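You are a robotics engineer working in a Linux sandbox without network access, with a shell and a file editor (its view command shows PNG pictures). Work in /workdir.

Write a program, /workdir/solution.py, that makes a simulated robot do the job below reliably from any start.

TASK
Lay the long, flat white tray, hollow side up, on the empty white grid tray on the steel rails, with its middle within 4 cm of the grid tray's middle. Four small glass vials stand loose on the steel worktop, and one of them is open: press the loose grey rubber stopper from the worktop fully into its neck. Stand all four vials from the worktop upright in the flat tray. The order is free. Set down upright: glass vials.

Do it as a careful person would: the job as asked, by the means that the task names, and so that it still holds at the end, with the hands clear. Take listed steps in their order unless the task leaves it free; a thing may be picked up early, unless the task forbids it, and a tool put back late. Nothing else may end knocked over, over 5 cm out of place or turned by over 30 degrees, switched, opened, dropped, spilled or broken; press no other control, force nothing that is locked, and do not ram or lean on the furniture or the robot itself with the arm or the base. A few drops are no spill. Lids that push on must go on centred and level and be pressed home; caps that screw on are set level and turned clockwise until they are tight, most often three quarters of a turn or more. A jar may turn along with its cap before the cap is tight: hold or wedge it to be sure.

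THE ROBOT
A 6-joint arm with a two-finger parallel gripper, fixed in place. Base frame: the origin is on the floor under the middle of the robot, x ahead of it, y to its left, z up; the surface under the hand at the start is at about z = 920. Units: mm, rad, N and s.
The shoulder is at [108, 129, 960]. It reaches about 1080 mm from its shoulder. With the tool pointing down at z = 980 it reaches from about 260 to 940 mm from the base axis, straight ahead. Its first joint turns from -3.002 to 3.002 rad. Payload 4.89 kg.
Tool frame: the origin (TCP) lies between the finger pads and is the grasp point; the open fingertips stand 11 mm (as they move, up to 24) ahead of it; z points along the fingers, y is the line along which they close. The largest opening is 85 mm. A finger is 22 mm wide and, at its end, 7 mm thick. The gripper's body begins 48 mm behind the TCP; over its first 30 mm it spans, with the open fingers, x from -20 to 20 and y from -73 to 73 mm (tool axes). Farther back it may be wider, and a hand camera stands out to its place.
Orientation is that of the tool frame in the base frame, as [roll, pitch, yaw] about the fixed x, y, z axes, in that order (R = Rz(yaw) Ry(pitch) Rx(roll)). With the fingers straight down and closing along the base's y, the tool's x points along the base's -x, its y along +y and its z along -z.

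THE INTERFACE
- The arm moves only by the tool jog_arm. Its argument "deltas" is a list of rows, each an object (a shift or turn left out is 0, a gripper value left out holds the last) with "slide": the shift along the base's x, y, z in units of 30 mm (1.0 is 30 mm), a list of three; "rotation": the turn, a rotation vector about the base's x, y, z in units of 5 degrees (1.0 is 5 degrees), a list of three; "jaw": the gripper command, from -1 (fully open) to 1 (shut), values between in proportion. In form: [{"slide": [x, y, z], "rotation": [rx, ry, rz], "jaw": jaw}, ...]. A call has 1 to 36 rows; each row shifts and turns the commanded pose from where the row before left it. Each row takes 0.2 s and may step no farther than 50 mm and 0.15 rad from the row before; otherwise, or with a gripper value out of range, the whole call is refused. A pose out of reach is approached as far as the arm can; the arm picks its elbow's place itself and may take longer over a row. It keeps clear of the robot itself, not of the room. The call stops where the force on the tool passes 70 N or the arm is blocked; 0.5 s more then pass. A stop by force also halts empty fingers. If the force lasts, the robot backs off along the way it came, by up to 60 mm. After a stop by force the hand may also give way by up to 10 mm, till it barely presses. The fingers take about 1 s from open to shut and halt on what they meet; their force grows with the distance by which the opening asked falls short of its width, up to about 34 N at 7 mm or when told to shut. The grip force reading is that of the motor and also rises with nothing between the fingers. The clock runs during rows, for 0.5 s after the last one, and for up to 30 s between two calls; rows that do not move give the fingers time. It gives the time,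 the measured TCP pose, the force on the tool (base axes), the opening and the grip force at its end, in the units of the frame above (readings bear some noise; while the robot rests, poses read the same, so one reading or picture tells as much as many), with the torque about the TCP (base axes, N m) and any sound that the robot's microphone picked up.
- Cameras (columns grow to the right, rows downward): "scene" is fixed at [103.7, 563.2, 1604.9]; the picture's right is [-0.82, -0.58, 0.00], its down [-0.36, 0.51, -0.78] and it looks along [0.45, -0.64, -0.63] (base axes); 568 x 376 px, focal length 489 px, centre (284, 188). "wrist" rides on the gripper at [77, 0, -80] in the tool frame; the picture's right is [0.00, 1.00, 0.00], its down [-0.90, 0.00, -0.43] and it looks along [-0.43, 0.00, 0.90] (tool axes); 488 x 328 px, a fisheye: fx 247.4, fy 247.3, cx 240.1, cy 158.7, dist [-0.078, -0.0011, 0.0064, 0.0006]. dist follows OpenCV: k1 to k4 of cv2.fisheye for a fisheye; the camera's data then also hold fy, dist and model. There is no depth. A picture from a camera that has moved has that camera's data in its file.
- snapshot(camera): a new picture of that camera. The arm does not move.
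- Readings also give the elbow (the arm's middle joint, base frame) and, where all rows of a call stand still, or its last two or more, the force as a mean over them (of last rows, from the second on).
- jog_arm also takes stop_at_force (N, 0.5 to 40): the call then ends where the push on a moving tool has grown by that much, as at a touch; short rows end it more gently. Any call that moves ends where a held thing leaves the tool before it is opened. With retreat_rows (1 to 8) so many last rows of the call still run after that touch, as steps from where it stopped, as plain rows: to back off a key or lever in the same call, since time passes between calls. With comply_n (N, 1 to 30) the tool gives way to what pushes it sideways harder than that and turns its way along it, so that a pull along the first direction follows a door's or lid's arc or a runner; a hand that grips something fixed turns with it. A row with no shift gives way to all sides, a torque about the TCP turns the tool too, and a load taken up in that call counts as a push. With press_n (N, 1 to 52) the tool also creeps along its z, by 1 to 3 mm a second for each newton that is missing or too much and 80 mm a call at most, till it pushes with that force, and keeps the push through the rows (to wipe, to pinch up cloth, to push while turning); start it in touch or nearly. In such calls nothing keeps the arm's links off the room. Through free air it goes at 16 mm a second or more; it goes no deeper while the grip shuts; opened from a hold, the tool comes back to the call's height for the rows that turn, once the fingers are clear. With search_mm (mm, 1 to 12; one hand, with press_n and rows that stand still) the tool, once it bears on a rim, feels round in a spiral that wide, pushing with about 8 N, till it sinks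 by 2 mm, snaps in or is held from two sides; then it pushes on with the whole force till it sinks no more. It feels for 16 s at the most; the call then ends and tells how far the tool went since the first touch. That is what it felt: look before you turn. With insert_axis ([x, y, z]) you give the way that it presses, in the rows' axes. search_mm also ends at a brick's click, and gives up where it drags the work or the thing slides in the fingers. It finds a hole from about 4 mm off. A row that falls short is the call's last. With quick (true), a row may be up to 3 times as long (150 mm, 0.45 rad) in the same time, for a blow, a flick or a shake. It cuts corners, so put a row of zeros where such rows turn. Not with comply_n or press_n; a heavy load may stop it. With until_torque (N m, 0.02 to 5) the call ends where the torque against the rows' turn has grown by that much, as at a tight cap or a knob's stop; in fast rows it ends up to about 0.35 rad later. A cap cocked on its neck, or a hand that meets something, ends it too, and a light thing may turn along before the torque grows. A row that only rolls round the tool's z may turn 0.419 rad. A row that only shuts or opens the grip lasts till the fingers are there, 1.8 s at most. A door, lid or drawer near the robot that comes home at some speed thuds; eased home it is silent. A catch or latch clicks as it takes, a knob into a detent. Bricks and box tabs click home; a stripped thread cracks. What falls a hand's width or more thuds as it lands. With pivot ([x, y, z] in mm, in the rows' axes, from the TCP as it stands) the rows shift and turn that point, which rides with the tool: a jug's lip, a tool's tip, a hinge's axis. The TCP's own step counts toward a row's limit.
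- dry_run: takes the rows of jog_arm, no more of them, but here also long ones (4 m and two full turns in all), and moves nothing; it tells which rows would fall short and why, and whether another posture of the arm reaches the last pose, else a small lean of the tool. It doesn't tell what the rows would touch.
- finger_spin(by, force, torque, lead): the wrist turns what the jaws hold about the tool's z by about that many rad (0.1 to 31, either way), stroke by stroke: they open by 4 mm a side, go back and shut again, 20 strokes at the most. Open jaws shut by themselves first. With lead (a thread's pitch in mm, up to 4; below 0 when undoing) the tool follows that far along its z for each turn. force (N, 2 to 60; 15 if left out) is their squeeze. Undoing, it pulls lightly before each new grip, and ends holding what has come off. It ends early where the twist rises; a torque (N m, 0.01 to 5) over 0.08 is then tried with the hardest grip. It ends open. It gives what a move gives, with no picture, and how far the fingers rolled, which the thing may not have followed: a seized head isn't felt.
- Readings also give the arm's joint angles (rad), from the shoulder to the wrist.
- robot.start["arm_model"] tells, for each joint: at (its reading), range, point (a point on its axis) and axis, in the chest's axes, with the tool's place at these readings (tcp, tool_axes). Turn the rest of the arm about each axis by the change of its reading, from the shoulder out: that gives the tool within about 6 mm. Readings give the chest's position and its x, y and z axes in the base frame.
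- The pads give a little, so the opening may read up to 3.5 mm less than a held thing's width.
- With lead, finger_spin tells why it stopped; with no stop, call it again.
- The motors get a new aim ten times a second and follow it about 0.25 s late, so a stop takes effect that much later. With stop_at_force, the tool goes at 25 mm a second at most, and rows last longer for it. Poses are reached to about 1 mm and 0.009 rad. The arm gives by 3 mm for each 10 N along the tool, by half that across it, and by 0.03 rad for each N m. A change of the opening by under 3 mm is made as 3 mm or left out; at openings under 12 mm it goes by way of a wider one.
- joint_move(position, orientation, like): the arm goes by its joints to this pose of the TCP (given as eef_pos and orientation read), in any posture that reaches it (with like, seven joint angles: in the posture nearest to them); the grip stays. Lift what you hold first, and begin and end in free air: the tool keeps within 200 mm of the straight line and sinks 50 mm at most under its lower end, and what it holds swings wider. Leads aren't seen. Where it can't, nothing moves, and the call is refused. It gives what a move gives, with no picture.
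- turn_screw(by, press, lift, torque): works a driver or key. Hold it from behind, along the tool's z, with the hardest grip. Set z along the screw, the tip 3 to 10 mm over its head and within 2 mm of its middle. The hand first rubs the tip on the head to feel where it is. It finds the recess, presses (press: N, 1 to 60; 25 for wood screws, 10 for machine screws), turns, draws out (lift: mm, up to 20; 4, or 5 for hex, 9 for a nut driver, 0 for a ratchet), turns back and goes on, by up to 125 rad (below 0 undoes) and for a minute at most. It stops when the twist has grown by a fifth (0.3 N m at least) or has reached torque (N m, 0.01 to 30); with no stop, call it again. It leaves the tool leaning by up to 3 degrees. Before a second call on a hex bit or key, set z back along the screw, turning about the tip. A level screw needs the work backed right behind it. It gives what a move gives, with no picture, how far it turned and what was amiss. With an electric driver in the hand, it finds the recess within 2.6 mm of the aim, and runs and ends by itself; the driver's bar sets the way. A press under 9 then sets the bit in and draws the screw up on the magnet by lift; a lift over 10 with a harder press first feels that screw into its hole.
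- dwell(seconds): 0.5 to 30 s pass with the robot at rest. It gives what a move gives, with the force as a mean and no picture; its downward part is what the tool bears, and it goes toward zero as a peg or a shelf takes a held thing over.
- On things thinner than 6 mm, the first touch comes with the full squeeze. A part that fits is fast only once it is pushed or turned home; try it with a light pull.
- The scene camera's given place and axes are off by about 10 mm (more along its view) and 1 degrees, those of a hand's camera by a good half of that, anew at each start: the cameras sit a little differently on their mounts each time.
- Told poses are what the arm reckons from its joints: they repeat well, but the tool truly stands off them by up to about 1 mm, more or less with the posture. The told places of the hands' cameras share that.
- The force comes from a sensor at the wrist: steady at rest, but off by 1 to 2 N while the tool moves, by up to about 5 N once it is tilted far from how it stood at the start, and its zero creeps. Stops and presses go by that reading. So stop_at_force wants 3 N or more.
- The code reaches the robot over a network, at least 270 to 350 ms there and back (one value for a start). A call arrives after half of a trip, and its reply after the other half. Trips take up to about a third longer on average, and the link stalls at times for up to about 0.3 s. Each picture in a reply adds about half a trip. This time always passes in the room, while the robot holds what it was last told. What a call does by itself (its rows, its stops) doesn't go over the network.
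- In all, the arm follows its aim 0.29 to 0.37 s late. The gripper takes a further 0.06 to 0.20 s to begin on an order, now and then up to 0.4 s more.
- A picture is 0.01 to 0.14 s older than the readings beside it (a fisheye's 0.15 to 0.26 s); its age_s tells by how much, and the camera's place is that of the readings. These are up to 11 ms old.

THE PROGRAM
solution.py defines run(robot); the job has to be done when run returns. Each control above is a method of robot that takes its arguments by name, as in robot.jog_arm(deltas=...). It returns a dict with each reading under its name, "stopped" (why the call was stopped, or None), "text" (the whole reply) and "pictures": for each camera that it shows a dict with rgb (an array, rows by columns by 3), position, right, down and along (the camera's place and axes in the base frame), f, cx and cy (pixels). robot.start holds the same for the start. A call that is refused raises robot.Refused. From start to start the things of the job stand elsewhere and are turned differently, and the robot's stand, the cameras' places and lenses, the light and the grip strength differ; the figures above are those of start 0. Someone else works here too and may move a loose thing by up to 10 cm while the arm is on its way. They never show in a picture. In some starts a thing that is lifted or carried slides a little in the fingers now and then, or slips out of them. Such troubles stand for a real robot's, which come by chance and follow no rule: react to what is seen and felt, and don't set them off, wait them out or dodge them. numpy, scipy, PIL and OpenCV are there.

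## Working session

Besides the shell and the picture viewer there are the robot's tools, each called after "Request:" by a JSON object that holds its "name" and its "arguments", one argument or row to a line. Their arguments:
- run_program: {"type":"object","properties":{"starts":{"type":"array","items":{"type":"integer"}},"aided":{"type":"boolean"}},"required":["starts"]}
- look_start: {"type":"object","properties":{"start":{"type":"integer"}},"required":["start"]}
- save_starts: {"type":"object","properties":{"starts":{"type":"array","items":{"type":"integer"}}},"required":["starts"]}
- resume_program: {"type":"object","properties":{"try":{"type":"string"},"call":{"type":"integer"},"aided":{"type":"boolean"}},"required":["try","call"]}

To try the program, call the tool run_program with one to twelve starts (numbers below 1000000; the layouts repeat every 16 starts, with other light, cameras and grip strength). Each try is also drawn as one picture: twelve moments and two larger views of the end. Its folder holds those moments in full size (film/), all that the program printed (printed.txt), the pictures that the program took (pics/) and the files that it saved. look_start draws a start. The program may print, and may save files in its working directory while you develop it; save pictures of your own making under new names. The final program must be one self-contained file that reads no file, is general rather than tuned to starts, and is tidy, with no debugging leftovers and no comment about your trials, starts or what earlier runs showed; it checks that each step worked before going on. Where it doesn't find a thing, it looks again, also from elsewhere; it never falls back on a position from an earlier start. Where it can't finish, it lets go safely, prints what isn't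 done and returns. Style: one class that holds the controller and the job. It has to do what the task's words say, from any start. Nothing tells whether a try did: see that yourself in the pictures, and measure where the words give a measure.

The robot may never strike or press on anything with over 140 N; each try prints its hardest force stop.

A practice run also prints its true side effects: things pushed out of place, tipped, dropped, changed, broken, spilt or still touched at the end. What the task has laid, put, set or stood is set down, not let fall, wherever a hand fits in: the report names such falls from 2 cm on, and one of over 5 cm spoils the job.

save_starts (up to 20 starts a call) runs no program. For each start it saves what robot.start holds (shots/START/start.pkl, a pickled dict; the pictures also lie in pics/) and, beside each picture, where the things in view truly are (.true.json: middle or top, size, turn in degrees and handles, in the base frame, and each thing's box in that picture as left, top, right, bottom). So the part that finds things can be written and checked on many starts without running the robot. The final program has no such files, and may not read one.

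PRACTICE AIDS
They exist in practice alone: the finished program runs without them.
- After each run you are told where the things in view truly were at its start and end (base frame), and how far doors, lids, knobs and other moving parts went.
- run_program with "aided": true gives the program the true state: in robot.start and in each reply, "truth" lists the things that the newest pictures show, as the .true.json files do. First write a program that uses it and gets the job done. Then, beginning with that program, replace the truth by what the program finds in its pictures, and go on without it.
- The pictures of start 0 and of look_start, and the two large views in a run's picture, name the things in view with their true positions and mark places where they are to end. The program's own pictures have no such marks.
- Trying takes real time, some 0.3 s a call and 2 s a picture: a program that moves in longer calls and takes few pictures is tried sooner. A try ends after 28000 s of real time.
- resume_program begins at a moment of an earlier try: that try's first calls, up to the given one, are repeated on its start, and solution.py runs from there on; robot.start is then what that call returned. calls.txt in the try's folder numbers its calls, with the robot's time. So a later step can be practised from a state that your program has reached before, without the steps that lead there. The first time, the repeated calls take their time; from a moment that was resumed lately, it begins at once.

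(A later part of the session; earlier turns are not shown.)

```bash
cd /workdir && ls runs | tail; cut -c1-170 runs/007_start3/trace.txt | head -220
```

```text
006_start0
006_start11
006_start12
006_start15
006_start2
006_start6
006_start7
006_start9
007_start0
007_start3
  #1 t3 [450.2, 500.3, 1154.7] att[-0.0, -0.0, -0.0] F[0.1, 0.0, 0.3] M[-0.01, 0.0, 0.01] w85.2 g0.1   
  #2 picture
  #3 t6 [450.6, 305.6, 1155.4] att[-0.0, -0.0, 0.0] F[0.8, 1.3, 0.3] M[-0.2, 0.12, 0.0] w85.2 g0.1   
  #4 picture
  #5 t9 [449.7, 112.3, 1154.5] att[-0.0, 0.0, -0.0] F[0.2, 0.9, 0.0] M[-0.12, 0.04, -0.01] w85.2 g0.1   
  #6 picture
  #7 t12 [449.6, -82.6, 1155.0] att[0.0, -0.0, 0.0] F[0.5, 0.9, 0.1] M[-0.13, 0.08, 0.0] w85.2 g0.0   
  #8 picture
  #9 t15 [450.7, -275.9, 1155.0] att[0.0, 0.0, -0.0] F[-0.5, 1.0, -0.1] M[-0.15, -0.06, 0.0] w85.2 g0.1   
  #10 picture
  #11 t18 [450.4, -469.7, 1155.0] att[-0.0, 0.0, -0.0] F[0.5, 0.7, -0.4] M[-0.1, 0.07, 0.0] w85.2 g0.0   
  #12 picture
  #13 t21 [669.8, -470.0, 1154.8] att[0.0, 0.0, 0.0] F[0.6, 0.5, 0.2] M[-0.08, 0.08, 0.0] w85.2 g0.0   
  #14 picture
  #15 t24 [669.6, -275.8, 1155.2] att[0.0, 0.0, 0.0] F[0.7, 0.5, 0.0] M[-0.06, 0.1, 0.0] w85.2 g0.0   
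  #16 picture
  #17 t28 [669.9, -82.0, 1154.8] att[0.0, 0.0, 0.0] F[0.4, -0.2, -0.4] M[0.01, 0.05, 0.0] w85.2 g0.0   
  #18 picture
  #19 t31 [669.9, 111.7, 1155.0] att[-0.0, -0.0, 0.0] F[1.1, 1.1, 0.5] M[-0.17, 0.14, -0.01] w85.2 g0.0   
  #20 picture
  #21 t34 [669.9, 306.0, 1154.9] att[-0.0, -0.0, 0.0] F[0.5, 0.2, 0.2] M[-0.03, 0.07, -0.01] w85.2 g0.1   
  #22 picture
  #23 t37 [670.1, 500.4, 1155.3] att[0.0, -0.0, -0.0] F[0.2, -0.6, 0.4] M[0.07, 0.01, 0.0] w85.2 g0.0   
  #24 picture
find_grid -> {xy=[862.0, -174.0] heading=0.00 score=0.12}
find_tray -> {xy=[468.0, 61.0] heading=-0.14 score=0.15 floor=920.00}
SURVEY vials [{xy=[578.65, 454.3] floor=920.00 score=0.80 shade=0.19} {xy=[477.8, -165.55] floor=920.00 score=0.72 shade=0.24} {xy=[598.8, -155.15] floor=920.00 score=0.6
  #25 t49 [468.1, 151.2, 1130.2] att[0.0, 0.0, 0.0] F[0.6, 0.7, 0.0] M[-0.1, 0.08, 0.01] w85.2 g0.0   
  #26 picture
  #27 t52 [518.0, 91.5, 1060.0] att[-45.0, 0.0, -0.0] F[0.2, 0.5, 0.7] M[-0.09, 0.04, 0.0] w85.2 g0.0   
  #28 picture
  #29 t56 [466.9, 152.3, 1039.7] att[-90.0, -0.0, 0.0] F[0.7, -0.2, 0.6] M[0.02, 0.09, 0.01] w85.2 g0.1   
  #30 picture
  #31 t60 [538.0, 151.9, 1040.2] att[-0.0, 0.0, -0.0] F[-0.1, 0.8, -0.1] M[-0.14, -0.01, 0.01] w85.2 g0.2   
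  #32 picture
  #33 t62 [538.6, 152.4, 1049.8] att[-0.0, -0.0, 0.0] F[0.6, 0.8, -0.7] M[-0.13, 0.08, 0.0] w85.2 g0.0   
  #34 t65 [517.5, 211.7, 1060.3] att[45.0, -0.0, -0.0] F[1.1, 0.2, 0.2] M[-0.02, 0.15, -0.02] w85.2 g0.2   
  #35 picture
  #36 t69 [468.3, 152.0, 1040.4] att[90.0, 0.0, -0.0] F[0.5, 1.1, 0.8] M[-0.16, 0.07, -0.01] w85.2 g0.0   
  #37 picture
  #38 t73 [467.7, 152.2, 1009.0] att[30.0, 0.0, -0.0] F[0.3, 0.2, 0.1] M[-0.02, 0.05, 0.01] w85.2 g0.0   
  #39 picture
MOUNT [-1.15, 3.67, -4.08] [0.19, -0.22, -0.29] rms 0.12 table 920.0
find_grid -> {xy=[866.0, -176.0] heading=0.00 score=0.21}
find_tray -> {xy=[468.0, 57.0] heading=-0.14 score=0.19 floor=920.00}
SURVEY vials [{xy=[579.15, 452.25] floor=920.00 score=0.85 shade=0.33} {xy=[599.55, -158.05] floor=920.00 score=0.82 shade=0.37} {xy=[479.55, -168.2] floor=920.00 score=0
  #40 t84 [467.2, 152.0, 1050.0] att[30.0, 0.0, 0.0] F[0.2, 0.0, -0.3] M[0.0, 0.03, -0.01] w85.2 g0.1   
  #41 t86 [544.9, 286.2, 1060.5] att[60.0, -0.0, -0.0] F[0.2, -0.4, 0.0] M[0.03, 0.02, 0.0] w85.2 g0.0   
  #42 picture
  #43 t90 [606.8, 319.8, 1059.7] att[29.0, 0.0, 0.0] F[-0.1, 0.2, 0.2] M[-0.04, -0.02, 0.01] w85.2 g0.1   
  #44 picture
inspect -> {xy=[545.7, 286.15] floor=920.00 score=0.67 shade=-0.03 yaw=1.05}
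next_vial -> {xy=[545.7, 286.15] floor=920.00 score=0.67 shade=-0.03 yaw=1.05}
  #45 t93 [468.8, 150.1, 1059.7] att[40.0, -0.0, -0.0] F[1.2, 0.1, 0.5] M[-0.02, 0.18, 0.01] w85.2 g0.0   
  #46 picture
inspect -> {xy=[469.15, 149.6] floor=920.00 score=0.86 yaw=0.70}
  #47 t95 [468.9, 150.2, 1059.7] att[40.0, -0.0, -0.0] F[1.1, 0.5, 0.1] M[-0.07, 0.15, 0.0] w31.7 g0.0   
  #48 t98 [469.3, 149.5, 966.8] att[40.0, 0.0, 0.0] F[0.3, 0.8, 0.3] M[-0.11, 0.04, 0.01] w31.7 g0.1   
  #49 t99 [469.3, 149.4, 965.9] att[40.0, 0.0, 0.0] F[0.4, 0.2, 0.5] M[-0.03, 0.04, 0.01] w31.7 g0.1   
  #50 t102 [469.4, 149.6, 943.2] att[40.0, 0.0, 0.0] F[1.2, 0.7, 0.8] M[-0.05, 0.12, 0.02] w31.7 g0.0 {'stop_at_force': 4.0} stopped in row 11: the force on the tool chan
  #51 t104 [469.5, 149.5, 943.2] att[40.0, 0.0, 0.0] F[1.2, 0.4, 1.0] M[-0.03, 0.1, 0.02] w31.7 g0.1 {'stop_at_force': 4.0} stopped in row 4: the force on the tool change
MOUNT [-1.15, 3.55, -3.82] [0.19, -0.22, -0.29] rms 0.12 table 919.7
  #52 t105 [469.0, 150.1, 948.9] att[40.0, 0.0, -0.0] F[0.8, -0.1, -0.3] M[0.01, 0.09, 0.0] w31.7 g0.1   
  #53 t106 [468.3, 149.5, 949.0] att[40.0, 0.0, 0.0] F[0.8, 0.5, -0.2] M[-0.06, 0.11, -0.01] w31.7 g0.0   
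  #54 t108 [469.6, 149.1, 948.0] att[40.0, 0.0, 0.0] F[-0.3, 0.3, 0.4] M[-0.06, -0.05, 0.0] w31.7 g0.1   
  #55 t109 [469.2, 150.1, 949.1] att[40.0, 0.0, 0.0] F[0.5, 0.7, -0.1] M[-0.1, 0.04, 0.0] w31.7 g0.1   
  #56 t112 [469.2, 150.1, 949.1] att[40.0, 0.0, 0.0] F[0.5, 0.7, -0.1] M[-0.1, 0.06, 0.0] w17.5 g27.8   
grip -> None
pick_stopper -> None
  #57 t115 [468.5, 150.1, 1049.8] att[40.0, 0.0, 0.0] F[0.9, 0.0, -0.4] M[-0.01, 0.12, -0.01] w17.5 g27.9   
  #58 t117 [546.3, 286.1, 1060.3] att[60.0, -0.0, -0.0] F[-0.2, -0.5, 0.2] M[0.06, -0.03, 0.0] w17.5 g27.6   
  #59 picture
  #60 t120 [606.9, 319.3, 1059.6] att[29.0, 0.0, 0.0] F[0.6, 0.3, 0.1] M[-0.05, 0.09, 0.01] w17.5 g27.2   
  #61 picture
inspect -> {xy=[545.55, 286.15] floor=920.00 score=0.67 shade=-0.03 yaw=1.05}
next_vial -> {xy=[545.55, 286.15] floor=920.00 score=0.67 shade=-0.06 yaw=1.05}
  #62 t123 [545.5, 286.4, 1022.1] att[60.0, -0.0, 0.0] F[0.2, 0.9, -0.1] M[-0.13, 0.04, 0.01] w17.5 g27.0   
  #63 picture
stopper_lead -> 1.10
  #64 t126 [545.2, 285.3, 1002.0] att[60.0, -0.0, 0.0] F[0.3, 0.3, 0.5] M[-0.05, 0.03, 0.01] w18.7 g31.1   
  #65 t129 [545.0, 285.1, 991.2] att[60.0, 0.0, -0.0] F[0.4, -0.2, 1.0] M[0.01, 0.06, 0.01] w19.2 g32.3 {'stop_at_force': 4.0} stopped in row 10: the force on the tool ch
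  #66 t130 [545.0, 285.2, 991.2] att[60.0, 0.0, -0.0] F[0.4, -0.3, 0.9] M[0.02, 0.06, 0.0] w19.2 g32.5 {'stop_at_force': 4.0} stopped in row 4: the force on the tool chan
  #67 t132 [545.1, 285.2, 991.2] att[60.0, -0.0, 0.0] F[0.0, 0.3, 0.4] M[-0.03, 0.01, 0.0] w35.3 g0.2   
  #68 t134 [545.0, 285.0, 1050.7] att[60.0, 0.0, -0.0] F[0.4, 1.0, -0.7] M[-0.13, 0.06, 0.0] w35.3 g0.0   
insert_stopper -> None
  #69 t136 [545.1, 285.0, 1050.6] att[60.0, 0.0, -0.0] F[0.5, 1.1, -0.9] M[-0.14, 0.07, -0.01] w85.2 g0.1   
  #70 t138 [545.2, 286.1, 1060.2] att[60.0, -0.0, 0.0] F[1.0, 0.4, -0.4] M[-0.05, 0.12, -0.02] w85.2 g0.1   
  #71 picture
inspect -> {xy=[542.85, 286.45] floor=920.00 score=0.67 shade=-0.06 yaw=1.05}
  #72 t140 [545.2, 286.1, 1060.1] att[60.0, -0.0, 0.0] F[0.7, 0.2, -0.5] M[-0.02, 0.09, -0.01] w0.0 g30.2   
  #73 t143 [543.3, 286.9, 1007.1] att[60.0, -0.0, 0.0] F[0.2, 0.5, 0.3] M[-0.08, 0.03, 0.01] w0.0 g29.9   
  #74 t144 [542.8, 286.4, 1007.2] att[60.0, 0.0, 0.0] F[1.6, 0.6, 0.5] M[-0.08, 0.21, 0.0] w0.0 g29.7   
  #75 t146 [543.0, 286.3, 996.5] att[60.0, 0.0, 0.0] F[0.6, 0.3, 1.3] M[-0.03, 0.09, 0.01] w0.0 g26.8 {'stop_at_force': 4.0} stopped in row 8: the force on the tool chang
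  #76 t148 [542.8, 286.2, 996.5] att[60.0, -0.0, -0.0] F[1.0, 0.7, 1.6] M[-0.12, 0.14, 0.0] w0.0 g26.9 {'stop_at_force': 4.0} stopped in row 4: the force on the tool chan
  #77 t152 [544.0, 286.2, 994.3] att[60.0, -1.0, -0.0] F[-1.4, -0.2, 35.0] M[-0.08, 0.1, -0.01] w0.0 g27.3 {'press_n': 35.0}  snap
  #78 t155 [542.4, 286.2, 1022.9] att[60.0, 1.0, 0.0] F[1.1, 0.6, -0.1] M[-0.08, 0.15, -0.01] w0.0 g30.3   
press_stopper -> None
  #79 t156 [542.5, 286.1, 1034.9] att[60.0, -0.0, 0.0] F[1.1, 0.4, 0.0] M[-0.07, 0.15, -0.01] w0.0 g29.6   
  #80 t158 [542.6, 286.0, 1034.9] att[60.0, -0.0, 0.0] F[1.4, 0.1, -0.1] M[-0.02, 0.19, -0.02] w84.7 g0.0   
  #81 t160 [542.4, 285.9, 1050.4] att[60.0, 0.0, -0.0] F[0.3, 0.3, -0.1] M[-0.04, 0.03, -0.01] w84.7 g0.1   
  #82 t162 [468.0, 57.7, 1099.3] att[82.0, 0.0, -0.0] F[0.9, 0.6, 0.0] M[-0.07, 0.12, 0.0] w84.7 g0.1   
  #83 picture
  #84 t167 [468.7, 56.5, 1099.6] att[-8.0, 0.0, 0.0] F[0.4, 1.0, 0.0] M[-0.14, 0.05, -0.02] w84.7 g0.1   
  #85 picture
find_tray -> {xy=[468.0, 57.0] heading=-0.14 score=0.24 floor=920.00}
  #86 t171 [468.7, 56.5, 1099.7] att[-8.0, 0.0, 0.0] F[0.4, 1.2, 0.4] M[-0.18, 0.06, -0.01] w44.4 g0.1   
  #87 t173 [472.1, 92.8, 1028.8] att[-8.0, -0.0, -0.0] F[0.6, 0.2, 0.5] M[-0.02, 0.07, 0.01] w44.4 g0.0   
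  #88 t175 [473.0, 92.6, 979.7] att[-8.0, 0.0, 0.0] F[0.9, 0.9, 1.2] M[-0.12, 0.12, 0.01] w44.4 g0.1   
  #89 t177 [472.8, 92.6, 978.5] att[-8.0, 0.0, 0.0] F[0.5, 0.0, 0.5] M[0.0, 0.07, 0.0] w44.4 g0.1   
  #90 t180 [473.4, 92.6, 946.9] att[-8.0, 0.0, 0.0] F[0.1, 0.7, 0.6] M[-0.1, -0.01, -0.01] w44.4 g0.1 {'stop_at_force': 4.0} stopped in row 13: the force on the tool chan
  #91 t181 [473.3, 92.6, 946.9] att[-8.0, 0.0, 0.0] F[0.5, 0.4, 0.5] M[-0.04, 0.03, 0.01] w44.4 g0.1 {'stop_at_force': 4.0} stopped in row 3: the force on the tool change
  #92 t183 [473.1, 92.6, 950.8] att[-8.0, -0.0, 0.0] F[1.1, 0.6, 0.2] M[-0.07, 0.17, -0.01] w44.4 g0.1   
  #93 t185 [473.1, 92.7, 950.8] att[-8.0, -0.0, 0.0] F[1.4, 0.2, 0.3] M[-0.08, -0.14, 0.02] w21.6 g28.8   
grip -> None
pick_tray -> 1
  #94 t188 [472.7, 93.0, 1010.8] att[-8.0, 0.0, 0.0] F[0.8, 0.9, -3.5] M[-0.02, 0.1, -0.01] w21.6 g29.1   
  #95 t194 [866.6, -141.2, 1010.4] att[0.0, -0.0, -0.0] F[-0.1, 0.2, -3.0] M[0.07, -0.02, -0.01] w21.6 g28.2   
  #96 t196 [866.3, -140.3, 996.9] att[-0.0, -0.0, -0.0] F[0.1, 1.2, -2.1] M[-0.05, 0.01, 0.0] w21.6 g29.7   
  #97 t198 [866.8, -140.3, 978.7] att[-0.0, -0.0, -0.0] F[0.2, 0.4, -1.7] M[0.03, -0.09, -0.01] w21.6 g28.6 {'stop_at_force': 4.0} stopped in row 11: the force on the too
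  #98 t200 [866.1, -140.1, 979.0] att[-0.0, 0.0, 0.0] F[0.7, 0.8, -2.1] M[-0.13, -0.01, -0.05] w21.6 g29.2 {'stop_at_force': 4.0} stopped in row 4: the force on the tool 
  #99 t202 [866.2, -140.2, 979.0] att[-0.0, 0.0, 0.0] F[0.6, 1.0, 0.1] M[-0.14, 0.07, 0.0] w40.1 g0.0   
  #100 t204 [866.3, -140.2, 1038.6] att[-0.0, 0.0, 0.0] F[0.8, 0.3, 0.2] M[-0.04, 0.12, -0.02] w40.1 g0.1   
set_down -> None
  #101 t206 [866.3, -140.2, 1038.6] att[-0.0, 0.0, 0.0] F[0.9, 0.5, 0.0] M[-0.07, 0.12, -0.01] w85.2 g0.0   
  #102 t208 [866.4, -140.0, 1049.9] att[-0.0, 0.0, -0.0] F[0.8, 0.5, -0.2] M[-0.07, 0.1, -0.02] w85.2 g0.1   
  #103 t210 [806.0, -176.1, 1119.7] att[-0.0, -0.0, -0.0] F[1.5, 0.6, 0.4] M[-0.07, 0.22, 0.0] w85.2 g0.1   
  #104 picture
  #105 t213 [795.6, -196.1, 1119.4] att[-51.0, -0.0, 0.0] F[0.7, 1.1, 0.2] M[-0.16, 0.1, 0.0] w85.2 g0.0   
  #106 picture
find_grid -> {xy=[866.0, -176.0] heading=0.00 score=0.24}
find_tray -> {xy=[866.0, -176.0] heading=0.00 score=0.37 floor=947.70}
lay_tray -> None
  #107 t218 [806.1, -175.4, 1119.5] att[0.0, 0.0, 0.0] F[0.6, 0.4, 0.1] M[-0.05, 0.08, -0.01] w85.2 g0.0   
  #108 picture
  #109 t222 [796.8, -196.4, 1119.7] att[-51.0, 0.0, -0.0] F[0.6, 0.6, 0.4] M[-0.08, 0.08, -0.01] w85.2 g0.0   
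  #110 picture
find_grid -> {xy=[866.0, -176.0] heading=0.00 score=0.22}
find_tray -> {xy=[866.0, -176.0] heading=0.00 score=0.32 floor=947.70}
vials_in_tray -> []
free_slot -> [897.3, -176.0]
  #111 t226 [599.2, -158.0, 1059.4] att[-30.0, -0.0, -0.0] F[1.1, 0.6, 1.1] M[-0.07, 0.15, 0.0] w85.2 g0.0   
  #112 picture
inspect -> {xy=[599.3, -158.05] floor=920.00 score=0.82 shade=0.37 yaw=-0.52}
next_vial -> {xy=[599.3, -158.05] floor=920.00 score=0.82 shade=0.73 yaw=-0.52}
  #113 t229 [599.3, -157.9, 1059.4] att[-30.0, -0.0, -0.0] F[1.0, 0.5, 1.1] M[-0.05, 0.14, 0.0] w45.1 g0.0   
  #114 t231 [599.1, -157.3, 1004.6] att[-30.0, 0.0, 0.0] F[0.4, 0.2, 0.1] M[-0.03, 0.05, -0.02] w45.1 g0.0   
  #115 t232 [599.6, -158.0, 1003.7] att[-30.0, -0.0, -0.0] F[0.6, 0.7, 0.1] M[-0.08, 0.09, 0.01] w45.1 g0.0   
  #116 t236 [598.9, -158.5, 957.7] att[-30.0, -0.0, 0.0] F[0.5, 0.9, 0.1] M[-0.11, 0.05, -0.01] w45.1 g0.0 {'stop_at_force': 4.0}  
  #117 t238 [598.9, -158.4, 957.8] att[-30.0, -0.0, 0.0] F[0.5, 1.3, 0.4] M[-0.2, 0.05, 0.0] w22.3 g21.4   
grip -> None
pick_vial -> None
  #118 t241 [599.2, -158.2, 1017.1] att[-30.0, -0.0, 0.0] F[1.1, 0.5, -0.7] M[-0.06, 0.15, -0.01] w22.3 g21.3   
  #119 t244 [897.2, -176.8, 1017.8] att[-0.0, 0.0, -0.0] F[0.6, 0.5, -0.5] M[-0.07, 0.07, 0.0] w22.1 g21.2   
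  #120 t248 [897.3, -175.7, 991.4] att[-0.0, 0.0, -0.0] F[1.5, 0.8, 0.4] M[-0.13, 0.18, 0.01] w22.1 g20.7 {'stop_at_force': 4.0} stopped in row 13: the force on the tool 
  #121 t250 [897.2, -175.7, 991.4] att[-0.0, 0.0, -0.0] F[1.6, 0.5, 1.0] M[-0.08, 0.18, 0.01] w22.1 g20.7 {'stop_at_force': 4.0} stopped in row 4: the force on the tool c
  #122 t251 [897.1, -175.7, 991.4] att[-0.0, 0.0, -0.0] F[1.0, 0.8, 0.1] M[-0.11, 0.14, 0.01] w41.3 g0.1   
  #123 t254 [897.0, -175.7, 1051.3] att[0.0, 0.0, -0.0] F[0.9, 0.4, 0.1] M[-0.05, 0.12, 0.0] w41.3 g0.1   
set_down -> None
  #124 t255 [897.5, -175.7, 1051.0] att[-0.0, -0.0, 0.0] F[0.7, 0.9, 0.0] M[-0.13, 0.09, -0.01] w84.7 g0.0   
  #125 t257 [805.3, -175.9, 1120.3] att[-0.0, -0.0, -0.0] F[-0.1, 0.4, -0.3] M[-0.05, 0.0, -0.01] w84.7 g0.0   
  #126 picture
  #127 t261 [796.8, -196.3, 1119.2] att[-52.0, 0.0, 0.0] F[0.9, 0.5, -0.6] M[-0.06, 0.11, 0.0] w84.7 g0.1   
  #128 picture
find_grid -> {xy=[866.0, -176.0] heading=0.00 score=0.25}
find_tray -> {xy=[867.0, -176.0] heading=0.00 score=0.37 floor=947.70}
vials_in_tray -> [{xy=[896.45, -175.85] floor=952.70 score=0.74}]
free_slot -> [860.32, -176.0]
  #129 t266 [479.3, -168.1, 1060.4] att[-40.0, 0.0, -0.0] F[0.8, 0.3, 0.6] M[-0.04, 0.11, 0.0] w84.7 g0.0   
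  #130 picture
inspect -> {xy=[479.4, -168.2] floor=920.00 score=0.79 shade=0.39 yaw=-0.70}
next_vial -> {xy=[479.4, -168.2] floor=920.00 score=0.79 shade=0.53 yaw=-0.70}
  #131 t269 [479.3, -168.0, 1060.3] att[-40.0, 0.0, -0.0] F[0.7, 0.1, 0.8] M[0.01, 0.1, 0.0] w44.9 g0.0   
  #132 t271 [479.7, -168.2, 1004.2] att[-40.0, 0.0, -0.0] F[0.9, 0.8, 0.7] M[-0.1, 0.12, -0.01] w44.9 g0.1   
  #133 t274 [479.3, -168.2, 956.4] att[-40.0, -0.0, 0.0] F[0.4, 0.3, 0.0] M[-0.03, 0.05, 0.0] w44.9 g0.1 {'stop_at_force': 4.0}  
  #134 t277 [479.3, -168.2, 956.5] att[-40.0, -0.0, 0.0] F[0.4, 0.6, 0.1] M[-0.07, 0.04, 0.0] w23.3 g28.9   
grip -> None
pick_vial -> None
  #135 t280 [479.3, -168.1, 1016.3] att[-40.0, 0.0, -0.0] F[1.0, 1.3, -0.1] M[-0.19, 0.14, 0.0] w23.3 g28.3   
  #136 t284 [860.0, -175.3, 1015.3] att[0.0, 0.0, -0.0] F[0.4, 1.3, -0.1] M[-0.17, 0.05, -0.01] w23.3 g28.4   
  #137 t287 [859.4, -176.6, 989.6] att[0.0, -0.0, 0.0] F[0.9, 0.2, 1.0] M[-0.02, 0.05, 0.01] w23.3 g29.0 {'stop_at_force': 4.0} stopped in row 13: the force on the tool c
  #138 t289 [859.9, -177.1, 989.6] att[0.0, -0.0, 0.0] F[0.4, 0.9, 0.9] M[-0.09, 0.01, 0.0] w23.3 g28.4 {'stop_at_force': 4.0} stopped in row 4: the force on the tool cha
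  #139 t291 [859.9, -177.1, 989.6] att[0.0, -0.0, 0.0] F[0.6, 0.8, 0.2] M[-0.09, 0.07, 0.01] w41.3 g0.1   
  #140 t293 [860.4, -177.0, 1049.6] att[0.0, 0.0, -0.0] F[0.0, 0.4, 0.0] M[-0.04, 0.0, 0.0] w41.3 g0.0   
set_down -> None
  #141 t295 [860.3, -177.0, 1049.5] att[0.0, 0.0, -0.0] F[0.4, 0.3, -0.1] M[-0.03, 0.07, 0.0] w84.7 g0.0   
  #142 t298 [805.6, -175.8, 1119.2] att[0.0, 0.0, -0.0] F[1.0, 1.3, -0.1] M[-0.16, 0.15, 0.0] w85.2 g0.0   
  #143 picture
  #144 t301 [795.8, -196.1, 1120.5] att[-52.0, 0.0, -0.0] F[1.1, 1.2, 0.3] M[-0.15, 0.17, 0.0] w85.2 g0.0   
  #145 picture
find_grid -> {xy=[866.0, -176.0] heading=0.00 score=0.20}
find_tray -> {xy=[866.0, -176.0] heading=0.00 score=0.30 floor=947.70}
vials_in_tray -> [{xy=[859.85, -177.0] floor=952.70 score=0.75} {xy=[897.0, -175.55] floor=952.70 score=0.57}]
free_slot -> [823.3, -176.0]
  #146 t308 [542.9, 286.7, 1060.2] att[60.0, -0.0, -0.0] F[0.9, 0.6, 0.6] M[-0.07, 0.12, -0.01] w85.2 g0.1   
  #147 picture
inspect -> {xy=[542.85, 286.45] floor=920.00 score=0.67 shade=-0.06 yaw=1.05}
next_vial -> {xy=[542.85, 286.45] floor=920.00 score=0.67 shade=0.53 yaw=1.05}
  #148 t310 [542.9, 286.6, 1060.1] att[60.0, 0.0, 0.0] F[0.4, 0.3, 0.1] M[-0.03, 0.05, 0.01] w44.9 g0.1   
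  #149 t312 [542.0, 286.8, 1003.9] att[60.0, -0.0, -0.0] F[0.2, 0.3, 0.8] M[-0.05, 0.02, 0.0] w44.9 g0.0   
  #150 t314 [543.6, 286.3, 1004.0] att[60.0, -0.0, -0.0] F[0.8, 0.9, 0.5] M[-0.13, 0.11, 0.0] w44.9 g0.1   
  #151 t315 [542.8, 285.7, 1004.2] att[60.0, 0.0, 0.0] F[0.8, 0.7, 0.6] M[-0.1, 0.11, 0.0] w44.9 g0.0   
  #152 t316 [543.1, 287.2, 1004.0] att[60.0, 0.0, 0.0] F[0.6, 1.0, 0.6] M[-0.15, 0.09, 0.0] w44.9 g0.2   
  #153 t320 [542.6, 286.3, 956.7] att[60.0, 0.0, -0.0] F[0.0, 0.8, 0.6] M[-0.11, -0.03, 0.01] w44.9 g0.1 {'stop_at_force': 4.0}  
  #154 t322 [542.6, 286.3, 956.8] att[60.0, 0.0, -0.0] F[-0.3, 0.8, 0.8] M[-0.12, -0.04, 0.0] w21.6 g21.6   
grip -> None
pick_vial -> None
  #155 t325 [542.7, 286.5, 1016.4] att[60.0, 0.0, 0.0] F[0.4, -0.1, 0.4] M[0.03, 0.05, -0.01] w21.6 g21.4   
  #156 t330 [823.8, -175.1, 1016.6] att[-0.0, -0.0, -0.0] F[0.0, 1.1, 0.0] M[-0.14, 0.01, -0.01] w21.6 g21.5   
  #157 t334 [823.9, -176.0, 989.7] att[0.0, 0.0, 0.0] F[0.8, 0.9, 0.7] M[-0.16, 0.08, 0.0] w21.6 g21.1 {'stop_at_force': 4.0} stopped in row 13: the force on the tool cha
  #158 t336 [823.5, -176.0, 989.6] att[0.0, 0.0, 0.0] F[0.6, 0.5, 1.0] M[-0.1, 0.1, -0.01] w21.6 g21.7 {'stop_at_force': 4.0} stopped in row 4: the force on the tool chan
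  #159 t337 [823.6, -175.9, 989.7] att[0.0, 0.0, 0.0] F[1.1, 0.6, 0.4] M[-0.08, 0.16, 0.0] w40.8 g0.2   
  #160 t340 [823.9, -176.7, 1049.5] att[-0.0, -0.0, -0.0] F[1.0, 1.0, -0.3] M[-0.15, 0.13, -0.02] w40.8 g0.0   
set_down -> None
  #161 t341 [823.9, -176.7, 1049.4] att[-0.0, -0.0, -0.0] F[1.0, 0.8, 0.0] M[-0.12, 0.14, -0.02] w85.2 g0.0   
  #162 t343 [805.4, -175.9, 1120.1] att[-0.0, 0.0, -0.0] F[0.8, 0.5, 0.0] M[-0.06, 0.11, -0.02] w85.2 g0.1   
  #163 picture
  #164 t347 [796.8, -196.5, 1119.0] att[-52.0, -0.0, 0.0] F[0.4, 0.9, 0.7] M[-0.13, 0.05, -0.01] w85.2 g0.1   
  #165 picture
find_grid -> {xy=[866.0, -176.0] heading=0.00 score=0.22}
find_tray -> {xy=[866.0, -176.0] heading=0.00 score=0.32 floor=947.70}
```

Request:
{"name": "run_program", "arguments": {
  "starts": [17,18,20,21,22,23,24,25]
}}

```text
start 17: the program ran to its end; ended at 444 s after 219 calls; force stops 0; side effects: none; picture: runs/008_start17/film.png
truly, at the start (base frame, mm): flat white tray middle [450.0, -304.0, 929.0], turned 153.0 degrees; central grid tray top top [816.0, -176.0, 948.0], turned -90.0 degrees; glass vial middle [420.0, -92.0, 944.0], turned 95.0 degrees; flat tray well top [450.0, -304.0, 925.0], turned 153.0 degrees; stoppered vial middle [550.0, -444.0, 944.0], turned -90.0 degrees; stoppered vial middle [430.0, -454.0, 944.0], turned -90.0 degrees; stoppered vial middle [530.0, 166.0, 944.0], turned -90.0 degrees; rubber stopper middle [530.0, 166.0, 966.0], turned -90.0 degrees; rubber stopper middle [420.0, 150.0, 925.0], turned -90.0 degrees; lane stop peg middle [720.0, 305.0, 928.0], slid to 0.0 (shut 0.0, open 25.0)
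truly, at the end (base frame, mm): flat white tray middle [817.0, -176.0, 957.0], turned 180.0 degrees; central grid tray top top [816.0, -176.0, 948.0], turned -90.0 degrees; glass vial middle [836.0, -177.0, 977.0], turned 114.0 degrees; flat tray well top [817.0, -176.0, 953.0], turned 180.0 degrees; stoppered vial middle [873.0, -177.0, 977.0], turned -10.0 degrees; stoppered vial middle [799.0, -176.0, 977.0], turned 0.0 degrees; stoppered vial middle [763.0, -176.0, 977.0], turned -119.0 degrees; rubber stopper middle [763.0, -176.0, 999.0], turned -119.0 degrees; rubber stopper middle [799.0, -176.0, 999.0], turned 0.0 degrees; rubber stopper middle [836.0, -177.0, 999.0], turned -145.0 degrees; rubber stopper middle [873.0, -177.0, 999.0], turned -10.0 degrees; central grid tray middle [816.0, -176.0, 934.0], turned -90.0 degrees
truly, parts that move: lane stop peg slides from 0 (shut) to 25 (open) mm: 0 at the start, 0 to 0 on the way, 0 at the end; digital scale tare button slides from 0 (shut) to 2 (open) mm: -0 at the start, -0 to -0 on the way, -0 at the end; doser plunger slides from 0 (shut) to 20 (open) mm: -0 at the start, -0 to -0 on the way, -0 at the end; infeed switch turns from 0 (shut) to 60 (open) degrees: 0 at the start, 0 to 0 on the way, 0 at the end; main switch turns from 0 (shut) to 60 (open) degrees: 60 at the start, 60 to 60 on the way, 60 at the end; outfeed switch turns from 0 (shut) to 60 (open) degrees: 0 at the start, 0 to 0 on the way, 0 at the end; fill button slides from 0 (shut) to 4 (open) mm: -0 at the start, -0 to -0 on the way, -0 at the end; turntable switch turns from 0 (shut) to 60 (open) degrees: 0 at the start, 0 to 0 on the way, 0 at the end
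Trouble: the fingers missed the flat tray.
Done.

start 18: the program ran to its end; ended at 373 s after 183 calls; force stops 0; side effects: none; picture: runs/008_start18/film.png
truly, at the start (base frame, mm): flat white tray middle [522.0, 144.0, 929.0], turned 95.0 degrees; central grid tray top top [816.0, -126.0, 948.0], turned -90.0 degrees; glass vial middle [623.0, 445.0, 944.0], turned 124.0 degrees; flat tray well top [522.0, 144.0, 925.0], turned 95.0 degrees; stoppered vial middle [550.0, -155.0, 944.0], turned -90.0 degrees; stoppered vial middle [430.0, -165.0, 944.0], turned -90.0 degrees; stoppered vial middle [530.0, 455.0, 944.0], turned -90.0 degrees; rubber stopper middle [550.0, -155.0, 966.0], turned -90.0 degrees; rubber stopper middle [430.0, -165.0, 966.0], turned -90.0 degrees; steel dish middle [380.0, -465.0, 929.0], turned -90.0 degrees; central grid tray middle [816.0, -126.0, 934.0], turned -90.0 degrees
truly, at the end (base frame, mm): flat white tray middle [816.0, -127.0, 957.0], turned 180.0 degrees; central grid tray top top [816.0, -126.0, 948.0], turned -90.0 degrees; glass vial middle [801.0, -128.0, 977.0], turned 55.0 degrees; flat tray well top [816.0, -127.0, 953.0], turned 180.0 degrees; stoppered vial middle [874.0, -127.0, 977.0], turned -60.0 degrees; stoppered vial middle [837.0, -127.0, 977.0], turned -50.0 degrees; stoppered vial middle [765.0, -126.0, 977.0], turned -169.0 degrees; rubber stopper middle [765.0, -126.0, 999.0], turned -169.0 degrees; rubber stopper middle [801.0, -128.0, 999.0], turned -137.0 degrees; rubber stopper middle [837.0, -127.0, 999.0], turned -50.0 degrees; rubber stopper middle [874.0, -127.0, 999.0], turned -60.0 degrees; central grid tray middle [816.0, -126.0, 934.0], turned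 -90.0 degrees
truly, parts that move: infeed switch turns from 0 (shut) to 60 (open) degrees: 0 at the start, 0 to 0 on the way, 0 at the end; main switch turns from 0 (shut) to 60 (open) degrees: 60 at the start, 60 to 60 on the way, 60 at the end; outfeed switch turns from 0 (shut) to 60 (open) degrees: 0 at the start, 0 to 0 on the way, 0 at the end; fill button slides from 0 (shut) to 4 (open) mm: -0 at the start, -0 to -0 on the way, -0 at the end; turntable switch turns from 0 (shut) to 60 (open) degrees: 0 at the start, 0 to 0 on the way, 0 at the end; reset button slides from 0 (shut) to 4 (open) mm: -0 at the start, -0 to -0 on the way, -0 at the end; lane stop peg slides from 0 (shut) to 25 (open) mm: 0 at the start, 0 to 0 on the way, 0 at the end; doser plunger slides from 0 (shut) to 20 (open) mm: -0 at the start, -0 to -0 on the way, -0 at the end
Done.

start 20: the program ran to its end; ended at 392 s after 184 calls; force stops 0; side effects: none; picture: runs/008_start20/film.png
truly, at the start (base frame, mm): flat white tray middle [457.0, -52.0, 929.0], turned -65.0 degrees; central grid tray top top [816.0, -176.0, 948.0], turned -90.0 degrees; glass vial middle [449.0, 350.0, 944.0], turned -165.0 degrees; flat tray well top [457.0, -52.0, 925.0], turned -65.0 degrees; stoppered vial middle [550.0, -267.0, 944.0], turned -90.0 degrees; stoppered vial middle [430.0, -277.0, 944.0], turned -90.0 degrees; stoppered vial middle [530.0, 343.0, 944.0], turned -90.0 degrees; rubber stopper middle [550.0, -267.0, 966.0], turned -90.0 degrees; rubber stopper middle [430.0, -277.0, 966.0], turned -90.0 degrees; rubber stopper middle [420.0, 150.0, 925.0], turned -90.0 degrees; central grid tray middle [816.0, -176.0, 934.0], turned -90.0 degrees
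truly, at the end (base frame, mm): flat white tray middle [818.0, -176.0, 957.0], turned 0.0 degrees; central grid tray top top [817.0, -176.0, 948.0], turned -90.0 degrees; glass vial middle [766.0, -176.0, 977.0], turned 113.0 degrees; flat tray well top [818.0, -176.0, 953.0], turned 0.0 degrees; stoppered vial middle [876.0, -176.0, 977.0], turned -39.0 degrees; stoppered vial middle [841.0, -175.0, 977.0], turned -21.0 degrees; stoppered vial middle [804.0, -176.0, 977.0], turned -157.0 degrees; rubber stopper middle [766.0, -176.0, 999.0], turned -169.0 degrees; rubber stopper middle [804.0, -176.0, 999.0], turned -157.0 degrees; rubber stopper middle [841.0, -175.0, 999.0], turned -21.0 degrees; rubber stopper middle [876.0, -176.0, 999.0], turned -39.0 degrees; central grid tray middle [817.0, -176.0, 934.0], turned -90.0 degrees
truly, parts that move: infeed switch turns from 0 (shut) to 60 (open) degrees: 0 at the start, 0 to 0 on the way, 0 at the end; main switch turns from 0 (shut) to 60 (open) degrees: 60 at the start, 60 to 60 on the way, 60 at the end; outfeed switch turns from 0 (shut) to 60 (open) degrees: 0 at the start, 0 to 0 on the way, 0 at the end; fill button slides from 0 (shut) to 4 (open) mm: -0 at the start, -0 to -0 on the way, -0 at the end; turntable switch turns from 0 (shut) to 60 (open) degrees: 0 at the start, 0 to 0 on the way, 0 at the end; reset button slides from 0 (shut) to 4 (open) mm: -0 at the start, -0 to -0 on the way, -0 at the end; lane stop peg slides from 0 (shut) to 25 (open) mm: 0 at the start, 0 to 0 on the way, 0 at the end; doser plunger slides from 0 (shut) to 20 (open) mm: -0 at the start, -0 to -0 on the way, -0 at the end
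Done.

start 21: the program ran to its end; ended at 1757 s after 910 calls; force stops 0; side effects: none; picture: runs/008_start21/film.png
truly, at the start (base frame, mm): flat white tray middle [523.0, 2.0, 929.0], turned -18.0 degrees; central grid tray top top [916.0, -176.0, 948.0], turned -90.0 degrees; glass vial middle [722.0, 433.0, 944.0], turned -52.0 degrees; flat tray well top [523.0, 2.0, 925.0], turned -18.0 degrees; stoppered vial middle [650.0, -301.0, 944.0], turned -90.0 degrees; stoppered vial middle [530.0, -311.0, 944.0], turned -90.0 degrees; stoppered vial middle [630.0, 309.0, 944.0], turned -90.0 degrees; rubber stopper middle [530.0, -311.0, 966.0], turned -90.0 degrees; rubber stopper middle [650.0, -301.0, 966.0], turned -90.0 degrees; rubber stopper middle [520.0, 150.0, 925.0], turned -90.0 degrees
truly, at the end (base frame, mm): flat white tray middle [908.0, -174.0, 957.0], turned 0.0 degrees; central grid tray top top [916.0, -176.0, 948.0], turned -90.0 degrees; glass vial middle [722.0, 433.0, 944.0], turned -52.0 degrees; flat tray well top [908.0, -174.0, 953.0], turned 0.0 degrees; stoppered vial middle [908.0, -173.0, 977.0], turned -40.0 degrees; stoppered vial middle [873.0, -174.0, 977.0], turned -30.0 degrees; stoppered vial middle [836.0, -173.0, 977.0], turned -141.0 degrees; lane stop peg middle [820.0, 305.0, 928.0], slid to 0.0 (shut 0.0, open 25.0); glass vial middle [1093.0, 393.0, 939.0], turned 24.0 degrees; glass vial middle [1093.0, 361.0, 939.0], turned 61.0 degrees; glass vial middle [1093.0, 328.0, 939.0], turned 98.0 degrees; glass vial middle [1093.0, 296.0, 939.0], turned 135.0 degrees; glass vial middle [1130.0, 393.0, 939.0], turned -114.0 degrees; glass vial middle [1130.0, 361.0, 939.0], turned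 -77.0 degrees; glass vial middle [1093.0, 263.0, 939.0], turned 172.0 degrees; glass vial middle [1130.0, 328.0, 939.0], turned -40.0 degrees
truly, parts that move: infeed switch turns from 0 (shut) to 60 (open) degrees: 0 at the start, 0 to 0 on the way, 0 at the end; main switch turns from 0 (shut) to 60 (open) degrees: 60 at the start, 60 to 60 on the way, 60 at the end; outfeed switch turns from 0 (shut) to 60 (open) degrees: 0 at the start, 0 to 0 on the way, 0 at the end; fill button slides from 0 (shut) to 4 (open) mm: -0 at the start, -0 to -0 on the way, -0 at the end; turntable switch turns from 0 (shut) to 60 (open) degrees: 0 at the start, 0 to 0 on the way, 0 at the end; lane stop peg slides from 0 (shut) to 25 (open) mm: 0 at the start, 0 to 0 on the way, 0 at the end; doser plunger slides from 0 (shut) to 20 (open) mm: -0 at the start, -0 to -0 on the way, -0 at the end; digital scale tare button slides from 0 (shut) to 2 (open) mm: -0 at the start, -0 to -0 on the way, -0 at the end
Trouble: the fingers missed the stopper.
Trouble: the fingers missed the stopper.
Trouble: the fingers missed the stopper.
Trouble: the fingers missed the stopper.
Trouble: the fingers missed the stopper.
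Trouble: no stoppered vial was found.
Trouble: no stoppered vial was found.
Trouble: no stoppered vial was found.
Trouble: no stoppered vial was found.
Trouble: no stoppered vial was found.
Trouble: no stoppered vial was found.
Not done: the stopper isn't in the open vial; not all vials stand in the flat tray.

start 22: the program ran to its end; ended at 386 s after 182 calls; force stops 0; side effects: none; picture: runs/008_start22/film.png
truly, at the start (base frame, mm): flat white tray middle [521.0, 78.0, 929.0], turned 175.0 degrees; central grid tray top top [916.0, -126.0, 948.0], turned -90.0 degrees; glass vial middle [591.0, 605.0, 944.0], turned 48.0 degrees; flat tray well top [521.0, 78.0, 925.0], turned 175.0 degrees; stoppered vial middle [650.0, -125.0, 944.0], turned -90.0 degrees; stoppered vial middle [530.0, -135.0, 944.0], turned -90.0 degrees; stoppered vial middle [630.0, 485.0, 944.0], turned -90.0 degrees; rubber stopper middle [520.0, 200.0, 925.0], turned -90.0 degrees; rubber stopper middle [530.0, -135.0, 966.0], turned -90.0 degrees; rubber stopper middle [650.0, -125.0, 966.0], turned -90.0 degrees
truly, at the end (base frame, mm): flat white tray middle [911.0, -125.0, 957.0], turned -180.0 degrees; central grid tray top top [917.0, -126.0, 948.0], turned -90.0 degrees; glass vial middle [801.0, -125.0, 977.0], turned -20.0 degrees; flat tray well top [911.0, -125.0, 953.0], turned -180.0 degrees; stoppered vial middle [911.0, -125.0, 977.0], turned -68.0 degrees; stoppered vial middle [875.0, -124.0, 977.0], turned -61.0 degrees; stoppered vial middle [838.0, -124.0, 977.0], turned -170.0 degrees; rubber stopper middle [838.0, -124.0, 999.0], turned -170.0 degrees; rubber stopper middle [875.0, -124.0, 999.0], turned -61.0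 degrees; rubber stopper middle [801.0, -125.0, 999.0], turned -112.0 degrees; rubber stopper middle [911.0, -125.0, 999.0], turned -68.0 degrees; central grid tray middle [917.0, -126.0, 934.0], turned -90.0 degrees
truly, parts that move: doser plunger slides from 0 (shut) to 20 (open) mm: -0 at the start, -0 to -0 on the way, -0 at the end; lane stop peg slides from 0 (shut) to 25 (open) mm: 0 at the start, 0 to 0 on the way, 0 at the end; infeed switch turns from 0 (shut) to 60 (open) degrees: 0 at the start, 0 to 0 on the way, 0 at the end; main switch turns from 0 (shut) to 60 (open) degrees: 60 at the start, 60 to 60 on the way, 60 at the end; outfeed switch turns from 0 (shut) to 60 (open) degrees: 0 at the start, 0 to 0 on the way, 0 at the end; fill button slides from 0 (shut) to 4 (open) mm: -0 at the start, -0 to -0 on the way, -0 at the end; turntable switch turns from 0 (shut) to 60 (open) degrees: 0 at the start, 0 to 0 on the way, 0 at the end; reset button slides from 0 (shut) to 4 (open) mm: -0 at the start, -0 to -0 on the way, -0 at the end
Done.

start 23: the program ran to its end; ended at 436 s after 255 calls; force stops 0; side effects: none; picture: runs/008_start23/film.png
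truly, at the start (base frame, mm): flat white tray middle [613.0, -311.0, 929.0], turned -176.0 degrees; central grid tray top top [916.0, -126.0, 948.0], turned -90.0 degrees; glass vial middle [681.0, -90.0, 944.0], turned 161.0 degrees; flat tray well top [613.0, -311.0, 925.0], turned -176.0 degrees; stoppered vial middle [650.0, -482.0, 944.0], turned -90.0 degrees; stoppered vial middle [530.0, -492.0, 944.0], turned -90.0 degrees; stoppered vial middle [630.0, 128.0, 944.0], turned -90.0 degrees; rubber stopper middle [630.0, 128.0, 966.0], turned -90.0 degrees; rubber stopper middle [520.0, 200.0, 925.0], turned -90.0 degrees
truly, at the end (base frame, mm): flat white tray middle [613.0, -311.0, 929.0], turned -176.0 degrees; central grid tray top top [916.0, -126.0, 948.0], turned -90.0 degrees; glass vial middle [681.0, -90.0, 944.0], turned 161.0 degrees; flat tray well top [613.0, -311.0, 925.0], turned -176.0 degrees; stoppered vial middle [650.0, -482.0, 944.0], turned -90.0 degrees; stoppered vial middle [530.0, -492.0, 944.0], turned -90.0 degrees; stoppered vial middle [630.0, 128.0, 944.0], turned -90.0 degrees; rubber stopper middle [650.0, -482.0, 966.0], turned -90.0 degrees; main switch middle [702.0, -625.0, 991.0], turned to 60.0 degrees (shut 0.0, open 60.0); infeed switch middle [628.0, -625.0, 991.0], turned to 0.0 degrees (shut 0.0, open 60.0); rubber stopper middle [530.0, -492.0, 966.0], turned -90.0 degrees; outfeed switch middle [628.0, -710.0, 991.0], turned to 0.0 degrees (shut 0.0, open 60.0); fill button middle [702.0, -710.0, 988.0], slid to -0.0 (shut 0.0, open 4.0); turntable switch middle [628.0, -794.0, 991.0], turned to 0.0 degrees (shut 0.0, open 60.0); reset button middle [702.0, -794.0, 988.0], slid to -0.0 (shut 0.0, open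 4.0); emergency stop button middle [702.0, -879.0, 1008.0], slid to 0.0 (shut 0.0, open 8.0)
truly, parts that move: infeed switch turns from 0 (shut) to 60 (open) degrees: 0 at the start, 0 to 0 on the way, 0 at the end; main switch turns from 0 (shut) to 60 (open) degrees: 60 at the start, 60 to 60 on the way, 60 at the end; outfeed switch turns from 0 (shut) to 60 (open) degrees: 0 at the start, 0 to 0 on the way, 0 at the end; fill button slides from 0 (shut) to 4 (open) mm: -0 at the start, -0 to -0 on the way, -0 at the end; reset button slides from 0 (shut) to 4 (open) mm: -0 at the start, -0 to -0 on the way, -0 at the end; turntable switch turns from 0 (shut) to 60 (open) degrees: 0 at the start, 0 to 0 on the way, 0 at the end; lane stop peg slides from 0 (shut) to 25 (open) mm: 0 at the start, 0 to 0 on the way, 0 at the end; doser plunger slides from 0 (shut) to 20 (open) mm: -0 at the start, -0 to -0 on the way, -0 at the end
Trouble: the loose stopper wasn't found.
Trouble: the loose stopper wasn't found.
Trouble: the loose stopper wasn't found.
Trouble: the loose stopper wasn't found.
Trouble: the stopper isn't where it was seen.
Trouble: the flat tray wasn't found.
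Trouble: the flat tray wasn't found.
Trouble: the flat tray wasn't found.
Trouble: the flat tray wasn't found.
Trouble: the flat tray wasn't found.
Not done: the stopper isn't in the open vial; the flat tray isn't on the grid tray, and the vials aren't in it.

start 24: the program ran to its end; ended at 647 s after 315 calls; force stops 0; side effects: none; picture: runs/008_start24/film.png
truly, at the start (base frame, mm): flat white tray middle [587.0, -39.0, 929.0], turned 178.0 degrees; central grid tray top top [916.0, -76.0, 948.0], turned -90.0 degrees; glass vial middle [605.0, 301.0, 944.0], turned -173.0 degrees; flat tray well top [587.0, -39.0, 925.0], turned 178.0 degrees; stoppered vial middle [650.0, -401.0, 944.0], turned -90.0 degrees; stoppered vial middle [530.0, -411.0, 944.0], turned -90.0 degrees; stoppered vial middle [630.0, 209.0, 944.0], turned -90.0 degrees; rubber stopper middle [630.0, 209.0, 966.0], turned -90.0 degrees; rubber stopper middle [520.0, 250.0, 925.0], turned -90.0 degrees
truly, at the end (base frame, mm): flat white tray middle [915.0, -76.0, 957.0], turned -180.0 degrees; central grid tray top top [916.0, -76.0, 948.0], turned -90.0 degrees; glass vial middle [842.0, -75.0, 977.0], turned 138.0 degrees; flat tray well top [915.0, -76.0, 953.0], turned -180.0 degrees; stoppered vial middle [806.0, -75.0, 977.0], turned -29.0 degrees; stoppered vial middle [879.0, -76.0, 977.0], turned -10.0 degrees; stoppered vial middle [915.0, -76.0, 977.0], turned -130.0 degrees; rubber stopper middle [842.0, -75.0, 999.0], turned -136.0 degrees; rubber stopper middle [879.0, -76.0, 999.0], turned -10.0 degrees; rubber stopper middle [806.0, -75.0, 999.0], turned -29.0 degrees; rubber stopper middle [915.0, -76.0, 999.0], turned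 -130.0 degrees; central grid tray middle [916.0, -76.0, 934.0], turned -90.0 degrees
truly, parts that move: infeed switch turns from 0 (shut) to 60 (open) degrees: 0 at the start, 0 to 0 on the way, 0 at the end; outfeed switch turns from 0 (shut) to 60 (open) degrees: 0 at the start, 0 to 0 on the way, 0 at the end; main switch turns from 0 (shut) to 60 (open) degrees: 60 at the start, 60 to 60 on the way, 60 at the end; fill button slides from 0 (shut) to 4 (open) mm: -0 at the start, -0 to -0 on the way, -0 at the end; turntable switch turns from 0 (shut) to 60 (open) degrees: 0 at the start, 0 to 0 on the way, 0 at the end; reset button slides from 0 (shut) to 4 (open) mm: -0 at the start, -0 to -0 on the way, -0 at the end; lane stop peg slides from 0 (shut) to 25 (open) mm: 0 at the start, 0 to 0 on the way, 0 at the end; doser plunger slides from 0 (shut) to 20 (open) mm: -0 at the start, -0 to -0 on the way, -0 at the end
Trouble: the stopper didn't enter the neck.
Done.

start 25: the program ran to its end; ended at 365 s after 178 calls; force stops 0; side effects: none; picture: runs/008_start25/film.png
truly, at the start (base frame, mm): flat white tray middle [519.0, -128.0, 929.0], turned -12.0 degrees; central grid tray top top [816.0, -76.0, 948.0], turned -90.0 degrees; glass vial middle [574.0, 26.0, 944.0], turned -150.0 degrees; flat tray well top [519.0, -128.0, 925.0], turned -12.0 degrees; stoppered vial middle [550.0, -300.0, 944.0], turned -90.0 degrees; stoppered vial middle [430.0, -310.0, 944.0], turned -90.0 degrees; stoppered vial middle [530.0, 310.0, 944.0], turned -90.0 degrees; rubber stopper middle [530.0, 310.0, 966.0], turned -90.0 degrees; rubber stopper middle [420.0, 250.0, 925.0], turned -90.0 degrees; central grid tray middle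 [816.0, -76.0, 934.0], turned -90.0 degrees; rubber stopper middle [550.0, -300.0, 966.0], turned -90.0 degrees; rubber stopper middle [430.0, -310.0, 966.0], turned -90.0 degrees
truly, at the end (base frame, mm): flat white tray middle [816.0, -75.0, 957.0], turned 0.0 degrees; central grid tray top top [817.0, -76.0, 948.0], turned -90.0 degrees; glass vial middle [874.0, -74.0, 977.0], turned -158.0 degrees; flat tray well top [816.0, -75.0, 953.0], turned 0.0 degrees; stoppered vial middle [838.0, -74.0, 977.0], turned -29.0 degrees; stoppered vial middle [802.0, -75.0, 977.0], turned -22.0 degrees; stoppered vial middle [766.0, -75.0, 977.0], turned -150.0 degrees; rubber stopper middle [766.0, -75.0, 999.0], turned -150.0 degrees; rubber stopper middle [802.0, -75.0, 999.0], turned -22.0 degrees; rubber stopper middle [838.0, -74.0, 999.0], turned -29.0 degrees; rubber stopper middle [874.0, -74.0, 999.0], turned -148.0 degrees; central grid tray middle [817.0, -76.0, 934.0], turned -90.0 degrees
truly, parts that move: lane stop peg slides from 0 (shut) to 25 (open) mm: 0 at the start, 0 to 0 on the way, 0 at the end; doser plunger slides from 0 (shut) to 20 (open) mm: -0 at the start, -0 to -0 on the way, -0 at the end; infeed switch turns from 0 (shut) to 60 (open) degrees: 0 at the start, 0 to 0 on the way, 0 at the end; main switch turns from 0 (shut) to 60 (open) degrees: 60 at the start, 60 to 60 on the way, 60 at the end; outfeed switch turns from 0 (shut) to 60 (open) degrees: 0 at the start, 0 to 0 on the way, 0 at the end; fill button slides from 0 (shut) to 4 (open) mm: -0 at the start, -0 to -0 on the way, -0 at the end; turntable switch turns from 0 (shut) to 60 (open) degrees: 0 at the start, 0 to 0 on the way, 0 at the end; reset button slides from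 0 (shut) to 4 (open) mm: -0 at the start, -0 to -0 on the way, -0 at the end
Done.
```

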